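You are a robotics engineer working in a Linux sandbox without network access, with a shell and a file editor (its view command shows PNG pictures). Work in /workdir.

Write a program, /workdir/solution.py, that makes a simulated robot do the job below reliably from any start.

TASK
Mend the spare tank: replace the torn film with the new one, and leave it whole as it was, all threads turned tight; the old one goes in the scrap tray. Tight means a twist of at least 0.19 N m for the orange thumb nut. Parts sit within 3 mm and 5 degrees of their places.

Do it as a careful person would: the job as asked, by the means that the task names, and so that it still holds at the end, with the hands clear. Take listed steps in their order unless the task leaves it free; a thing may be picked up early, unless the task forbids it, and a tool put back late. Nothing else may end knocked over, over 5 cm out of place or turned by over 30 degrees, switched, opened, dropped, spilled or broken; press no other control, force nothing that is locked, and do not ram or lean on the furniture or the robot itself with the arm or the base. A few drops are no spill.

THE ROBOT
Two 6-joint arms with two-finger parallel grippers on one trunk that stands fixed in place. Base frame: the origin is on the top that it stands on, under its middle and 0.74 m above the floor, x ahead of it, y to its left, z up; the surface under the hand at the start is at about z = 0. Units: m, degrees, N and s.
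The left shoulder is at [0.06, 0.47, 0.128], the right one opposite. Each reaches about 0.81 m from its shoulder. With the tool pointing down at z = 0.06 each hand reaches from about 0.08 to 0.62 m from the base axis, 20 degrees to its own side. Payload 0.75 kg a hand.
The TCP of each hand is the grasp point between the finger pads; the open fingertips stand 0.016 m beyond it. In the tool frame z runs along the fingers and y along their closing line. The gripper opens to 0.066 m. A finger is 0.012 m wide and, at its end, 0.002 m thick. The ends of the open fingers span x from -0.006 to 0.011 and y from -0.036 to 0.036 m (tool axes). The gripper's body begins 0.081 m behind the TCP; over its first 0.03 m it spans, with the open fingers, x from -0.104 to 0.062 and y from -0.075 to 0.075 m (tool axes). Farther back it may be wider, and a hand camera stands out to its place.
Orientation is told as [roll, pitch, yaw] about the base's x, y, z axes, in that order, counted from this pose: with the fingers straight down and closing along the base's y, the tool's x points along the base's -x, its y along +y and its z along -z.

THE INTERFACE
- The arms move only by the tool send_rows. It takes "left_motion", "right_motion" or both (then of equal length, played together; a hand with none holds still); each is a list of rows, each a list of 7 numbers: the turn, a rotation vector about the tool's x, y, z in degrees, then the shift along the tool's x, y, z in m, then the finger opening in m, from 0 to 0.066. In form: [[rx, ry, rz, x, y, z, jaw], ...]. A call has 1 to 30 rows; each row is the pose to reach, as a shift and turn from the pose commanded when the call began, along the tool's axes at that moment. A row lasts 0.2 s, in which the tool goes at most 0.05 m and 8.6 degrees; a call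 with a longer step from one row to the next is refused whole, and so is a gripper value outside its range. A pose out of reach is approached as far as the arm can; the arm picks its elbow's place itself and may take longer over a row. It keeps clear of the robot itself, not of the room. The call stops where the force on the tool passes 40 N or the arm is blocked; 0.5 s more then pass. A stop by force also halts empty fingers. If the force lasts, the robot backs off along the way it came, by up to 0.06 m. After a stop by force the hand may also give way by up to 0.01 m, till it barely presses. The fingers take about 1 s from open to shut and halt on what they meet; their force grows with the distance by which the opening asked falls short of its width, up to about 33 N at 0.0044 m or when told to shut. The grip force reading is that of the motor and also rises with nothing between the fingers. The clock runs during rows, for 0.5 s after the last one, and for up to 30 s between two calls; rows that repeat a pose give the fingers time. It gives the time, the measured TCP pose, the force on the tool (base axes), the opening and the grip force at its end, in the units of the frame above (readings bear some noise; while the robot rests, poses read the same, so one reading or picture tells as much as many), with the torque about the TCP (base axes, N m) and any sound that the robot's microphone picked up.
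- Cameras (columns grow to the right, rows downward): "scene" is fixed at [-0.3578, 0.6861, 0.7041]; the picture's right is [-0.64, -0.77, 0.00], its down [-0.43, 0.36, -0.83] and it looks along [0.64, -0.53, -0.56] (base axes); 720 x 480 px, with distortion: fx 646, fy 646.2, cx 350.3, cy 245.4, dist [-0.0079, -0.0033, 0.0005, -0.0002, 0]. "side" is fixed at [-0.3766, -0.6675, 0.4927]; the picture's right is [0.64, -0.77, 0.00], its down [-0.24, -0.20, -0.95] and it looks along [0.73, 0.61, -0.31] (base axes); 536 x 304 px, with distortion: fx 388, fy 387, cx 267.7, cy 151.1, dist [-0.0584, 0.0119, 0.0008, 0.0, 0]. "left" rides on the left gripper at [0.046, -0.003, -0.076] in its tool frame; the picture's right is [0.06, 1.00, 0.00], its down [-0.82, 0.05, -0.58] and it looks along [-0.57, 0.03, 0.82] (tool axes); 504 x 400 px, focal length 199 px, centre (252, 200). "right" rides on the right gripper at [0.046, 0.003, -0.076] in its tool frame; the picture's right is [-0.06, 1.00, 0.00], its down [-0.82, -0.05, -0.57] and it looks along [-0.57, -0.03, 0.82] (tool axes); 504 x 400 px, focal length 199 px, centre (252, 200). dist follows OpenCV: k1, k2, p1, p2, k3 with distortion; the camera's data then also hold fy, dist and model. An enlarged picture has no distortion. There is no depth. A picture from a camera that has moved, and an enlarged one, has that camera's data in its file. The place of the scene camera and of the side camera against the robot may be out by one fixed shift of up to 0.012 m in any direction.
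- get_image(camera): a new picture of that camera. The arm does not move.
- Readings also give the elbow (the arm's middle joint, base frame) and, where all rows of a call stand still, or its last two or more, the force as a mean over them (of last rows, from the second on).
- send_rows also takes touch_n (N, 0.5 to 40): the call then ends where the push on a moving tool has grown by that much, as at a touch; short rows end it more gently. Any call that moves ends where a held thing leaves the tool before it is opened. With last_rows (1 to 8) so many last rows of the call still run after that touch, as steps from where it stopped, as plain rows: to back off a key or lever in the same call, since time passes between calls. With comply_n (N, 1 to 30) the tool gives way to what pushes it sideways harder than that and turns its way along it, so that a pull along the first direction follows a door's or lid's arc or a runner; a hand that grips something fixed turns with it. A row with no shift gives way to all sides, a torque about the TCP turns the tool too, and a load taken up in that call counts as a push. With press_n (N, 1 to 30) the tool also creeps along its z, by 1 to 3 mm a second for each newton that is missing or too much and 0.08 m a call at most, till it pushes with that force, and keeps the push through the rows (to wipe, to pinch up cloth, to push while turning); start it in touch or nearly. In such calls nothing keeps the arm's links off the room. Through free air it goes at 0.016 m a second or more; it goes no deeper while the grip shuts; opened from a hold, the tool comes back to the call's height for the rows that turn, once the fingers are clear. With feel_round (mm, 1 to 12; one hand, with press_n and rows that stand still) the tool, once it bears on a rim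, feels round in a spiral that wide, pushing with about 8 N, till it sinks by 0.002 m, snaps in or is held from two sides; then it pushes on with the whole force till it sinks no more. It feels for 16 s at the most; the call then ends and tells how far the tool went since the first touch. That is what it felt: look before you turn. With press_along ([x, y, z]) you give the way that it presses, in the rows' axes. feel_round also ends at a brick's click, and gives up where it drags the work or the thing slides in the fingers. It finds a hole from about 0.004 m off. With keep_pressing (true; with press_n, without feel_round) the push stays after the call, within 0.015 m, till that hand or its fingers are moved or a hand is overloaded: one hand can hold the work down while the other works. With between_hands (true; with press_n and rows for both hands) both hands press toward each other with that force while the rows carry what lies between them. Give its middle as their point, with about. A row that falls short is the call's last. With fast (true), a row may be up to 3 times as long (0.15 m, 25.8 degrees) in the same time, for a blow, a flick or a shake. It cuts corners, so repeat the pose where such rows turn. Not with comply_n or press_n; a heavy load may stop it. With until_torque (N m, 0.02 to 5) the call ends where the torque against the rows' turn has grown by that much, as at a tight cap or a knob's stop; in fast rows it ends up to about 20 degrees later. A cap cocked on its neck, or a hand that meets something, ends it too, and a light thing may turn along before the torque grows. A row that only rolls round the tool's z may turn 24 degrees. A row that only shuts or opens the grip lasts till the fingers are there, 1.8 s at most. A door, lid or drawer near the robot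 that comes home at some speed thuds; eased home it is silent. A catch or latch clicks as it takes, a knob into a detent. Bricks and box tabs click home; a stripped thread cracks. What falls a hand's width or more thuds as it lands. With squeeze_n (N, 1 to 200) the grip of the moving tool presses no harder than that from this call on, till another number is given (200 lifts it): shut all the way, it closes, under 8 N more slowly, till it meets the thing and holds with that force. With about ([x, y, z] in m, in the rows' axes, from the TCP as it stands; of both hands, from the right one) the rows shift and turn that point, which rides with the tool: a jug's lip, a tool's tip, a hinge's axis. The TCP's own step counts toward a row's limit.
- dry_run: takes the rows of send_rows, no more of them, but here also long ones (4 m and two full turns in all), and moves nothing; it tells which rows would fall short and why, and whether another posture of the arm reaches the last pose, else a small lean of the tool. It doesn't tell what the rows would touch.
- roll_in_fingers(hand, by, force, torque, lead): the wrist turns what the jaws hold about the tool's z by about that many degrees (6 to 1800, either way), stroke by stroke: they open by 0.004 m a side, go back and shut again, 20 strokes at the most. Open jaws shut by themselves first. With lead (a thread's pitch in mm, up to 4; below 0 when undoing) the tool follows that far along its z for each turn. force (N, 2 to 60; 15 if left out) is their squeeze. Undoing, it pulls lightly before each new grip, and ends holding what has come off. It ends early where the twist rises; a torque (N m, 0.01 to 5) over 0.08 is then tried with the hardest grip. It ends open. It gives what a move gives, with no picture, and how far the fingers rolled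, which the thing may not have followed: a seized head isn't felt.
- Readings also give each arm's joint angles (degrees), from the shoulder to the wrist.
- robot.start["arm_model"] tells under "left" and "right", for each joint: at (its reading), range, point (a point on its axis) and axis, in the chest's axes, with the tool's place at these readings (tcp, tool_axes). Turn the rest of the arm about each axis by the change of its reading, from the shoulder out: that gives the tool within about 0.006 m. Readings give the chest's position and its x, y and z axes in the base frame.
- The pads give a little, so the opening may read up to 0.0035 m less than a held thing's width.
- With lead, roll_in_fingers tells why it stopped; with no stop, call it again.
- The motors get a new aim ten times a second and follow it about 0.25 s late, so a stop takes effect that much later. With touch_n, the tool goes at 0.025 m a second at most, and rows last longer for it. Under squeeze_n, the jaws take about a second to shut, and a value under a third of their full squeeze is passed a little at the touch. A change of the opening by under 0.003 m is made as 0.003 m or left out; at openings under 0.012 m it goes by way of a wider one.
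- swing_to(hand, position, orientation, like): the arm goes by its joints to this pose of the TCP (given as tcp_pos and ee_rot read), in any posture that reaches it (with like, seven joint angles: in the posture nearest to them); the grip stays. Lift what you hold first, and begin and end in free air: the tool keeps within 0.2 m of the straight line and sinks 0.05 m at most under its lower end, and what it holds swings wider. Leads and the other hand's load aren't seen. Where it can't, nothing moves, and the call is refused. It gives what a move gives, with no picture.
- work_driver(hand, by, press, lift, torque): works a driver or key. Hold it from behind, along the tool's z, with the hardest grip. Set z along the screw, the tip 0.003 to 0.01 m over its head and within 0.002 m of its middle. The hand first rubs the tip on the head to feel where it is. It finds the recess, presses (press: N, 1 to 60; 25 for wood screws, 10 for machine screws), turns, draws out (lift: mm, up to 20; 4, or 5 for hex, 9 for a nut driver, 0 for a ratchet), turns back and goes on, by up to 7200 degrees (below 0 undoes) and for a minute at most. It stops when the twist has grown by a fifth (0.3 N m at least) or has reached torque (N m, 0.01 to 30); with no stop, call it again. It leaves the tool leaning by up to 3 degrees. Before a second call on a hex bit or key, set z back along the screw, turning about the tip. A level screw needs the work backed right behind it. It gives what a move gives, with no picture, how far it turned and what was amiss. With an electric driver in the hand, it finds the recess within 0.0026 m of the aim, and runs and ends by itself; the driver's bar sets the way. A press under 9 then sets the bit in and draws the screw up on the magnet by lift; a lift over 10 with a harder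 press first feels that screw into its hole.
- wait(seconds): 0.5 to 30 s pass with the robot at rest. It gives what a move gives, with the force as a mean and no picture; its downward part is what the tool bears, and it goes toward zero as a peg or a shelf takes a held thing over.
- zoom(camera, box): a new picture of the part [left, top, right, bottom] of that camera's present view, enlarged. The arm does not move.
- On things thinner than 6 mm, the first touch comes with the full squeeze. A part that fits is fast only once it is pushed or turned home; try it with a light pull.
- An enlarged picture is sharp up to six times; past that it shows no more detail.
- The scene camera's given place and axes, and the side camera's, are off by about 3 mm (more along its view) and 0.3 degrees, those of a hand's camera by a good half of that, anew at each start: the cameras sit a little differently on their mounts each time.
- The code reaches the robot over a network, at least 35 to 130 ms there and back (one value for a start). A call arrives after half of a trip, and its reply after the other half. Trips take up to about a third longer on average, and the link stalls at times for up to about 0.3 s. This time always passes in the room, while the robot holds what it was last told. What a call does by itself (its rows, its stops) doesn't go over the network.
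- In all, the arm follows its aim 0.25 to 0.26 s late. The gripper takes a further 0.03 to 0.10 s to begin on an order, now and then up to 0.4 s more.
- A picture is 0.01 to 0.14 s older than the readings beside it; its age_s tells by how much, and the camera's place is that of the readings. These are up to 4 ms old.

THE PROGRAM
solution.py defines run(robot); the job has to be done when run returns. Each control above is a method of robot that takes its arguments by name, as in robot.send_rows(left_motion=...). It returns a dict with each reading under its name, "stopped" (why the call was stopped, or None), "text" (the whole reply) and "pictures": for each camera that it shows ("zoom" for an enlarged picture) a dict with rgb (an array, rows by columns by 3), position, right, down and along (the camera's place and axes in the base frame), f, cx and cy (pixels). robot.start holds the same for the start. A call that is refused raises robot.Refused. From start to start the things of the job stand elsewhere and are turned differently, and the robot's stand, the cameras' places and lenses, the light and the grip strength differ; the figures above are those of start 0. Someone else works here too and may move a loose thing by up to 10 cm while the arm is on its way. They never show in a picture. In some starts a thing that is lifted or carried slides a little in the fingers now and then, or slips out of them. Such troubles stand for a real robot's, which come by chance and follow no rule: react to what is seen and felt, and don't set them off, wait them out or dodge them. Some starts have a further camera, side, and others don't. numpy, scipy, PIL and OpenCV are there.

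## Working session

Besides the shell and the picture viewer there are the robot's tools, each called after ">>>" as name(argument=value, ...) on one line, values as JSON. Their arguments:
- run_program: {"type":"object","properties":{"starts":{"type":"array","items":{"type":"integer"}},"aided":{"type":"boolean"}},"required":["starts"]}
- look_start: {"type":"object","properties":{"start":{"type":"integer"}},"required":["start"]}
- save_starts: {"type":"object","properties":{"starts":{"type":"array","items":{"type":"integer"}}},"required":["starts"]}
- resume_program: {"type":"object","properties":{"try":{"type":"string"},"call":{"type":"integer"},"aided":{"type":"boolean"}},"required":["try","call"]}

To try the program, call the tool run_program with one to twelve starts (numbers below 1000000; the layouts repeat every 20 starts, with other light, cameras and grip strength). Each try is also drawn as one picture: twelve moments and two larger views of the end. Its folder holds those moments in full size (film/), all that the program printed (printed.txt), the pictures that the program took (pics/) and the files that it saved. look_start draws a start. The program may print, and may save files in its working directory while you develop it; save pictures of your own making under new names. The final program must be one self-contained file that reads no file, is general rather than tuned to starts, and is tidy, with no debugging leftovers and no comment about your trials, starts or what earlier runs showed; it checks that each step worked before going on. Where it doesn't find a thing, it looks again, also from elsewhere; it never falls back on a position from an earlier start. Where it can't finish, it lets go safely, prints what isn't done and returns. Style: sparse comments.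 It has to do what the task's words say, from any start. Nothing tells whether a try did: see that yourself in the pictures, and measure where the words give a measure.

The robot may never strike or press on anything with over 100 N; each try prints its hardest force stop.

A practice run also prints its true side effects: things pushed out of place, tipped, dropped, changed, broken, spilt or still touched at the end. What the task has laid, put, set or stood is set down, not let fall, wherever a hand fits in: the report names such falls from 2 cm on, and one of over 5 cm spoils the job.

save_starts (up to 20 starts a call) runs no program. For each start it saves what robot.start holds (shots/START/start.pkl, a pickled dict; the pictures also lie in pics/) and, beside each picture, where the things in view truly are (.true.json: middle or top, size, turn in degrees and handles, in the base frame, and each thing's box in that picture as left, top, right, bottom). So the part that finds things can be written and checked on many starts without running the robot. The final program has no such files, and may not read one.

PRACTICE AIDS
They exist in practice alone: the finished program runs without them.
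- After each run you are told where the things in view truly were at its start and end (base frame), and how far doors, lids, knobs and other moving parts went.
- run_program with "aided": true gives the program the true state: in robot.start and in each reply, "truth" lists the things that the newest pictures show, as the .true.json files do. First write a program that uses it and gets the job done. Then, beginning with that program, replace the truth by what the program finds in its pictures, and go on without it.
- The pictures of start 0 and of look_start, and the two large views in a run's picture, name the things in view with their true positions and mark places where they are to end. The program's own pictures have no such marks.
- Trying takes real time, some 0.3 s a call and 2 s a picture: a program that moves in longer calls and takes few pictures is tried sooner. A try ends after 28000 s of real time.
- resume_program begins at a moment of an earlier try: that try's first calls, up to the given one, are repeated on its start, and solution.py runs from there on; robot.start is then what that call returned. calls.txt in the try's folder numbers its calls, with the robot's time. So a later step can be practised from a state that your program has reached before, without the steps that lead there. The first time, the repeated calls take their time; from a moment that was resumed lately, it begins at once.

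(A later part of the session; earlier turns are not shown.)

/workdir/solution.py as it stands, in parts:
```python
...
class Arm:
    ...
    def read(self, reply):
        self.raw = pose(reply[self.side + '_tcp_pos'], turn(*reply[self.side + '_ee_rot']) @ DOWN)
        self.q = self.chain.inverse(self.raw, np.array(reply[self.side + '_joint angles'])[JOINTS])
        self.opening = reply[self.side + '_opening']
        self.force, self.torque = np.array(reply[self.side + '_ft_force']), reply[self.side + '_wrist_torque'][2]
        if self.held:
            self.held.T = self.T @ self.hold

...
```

```bash
cd /workdir && cmp solution.py old/final_f.py && echo identical && python3 -c "import ast;ast.parse(open('solution.py').read());print('parses')" && wc -l solution.py && grep -nE "open\(|pickle|truth|imwrite|np\.save|np\.load" solution.py | head
```

```text
identical
parses
1863 solution.py
```

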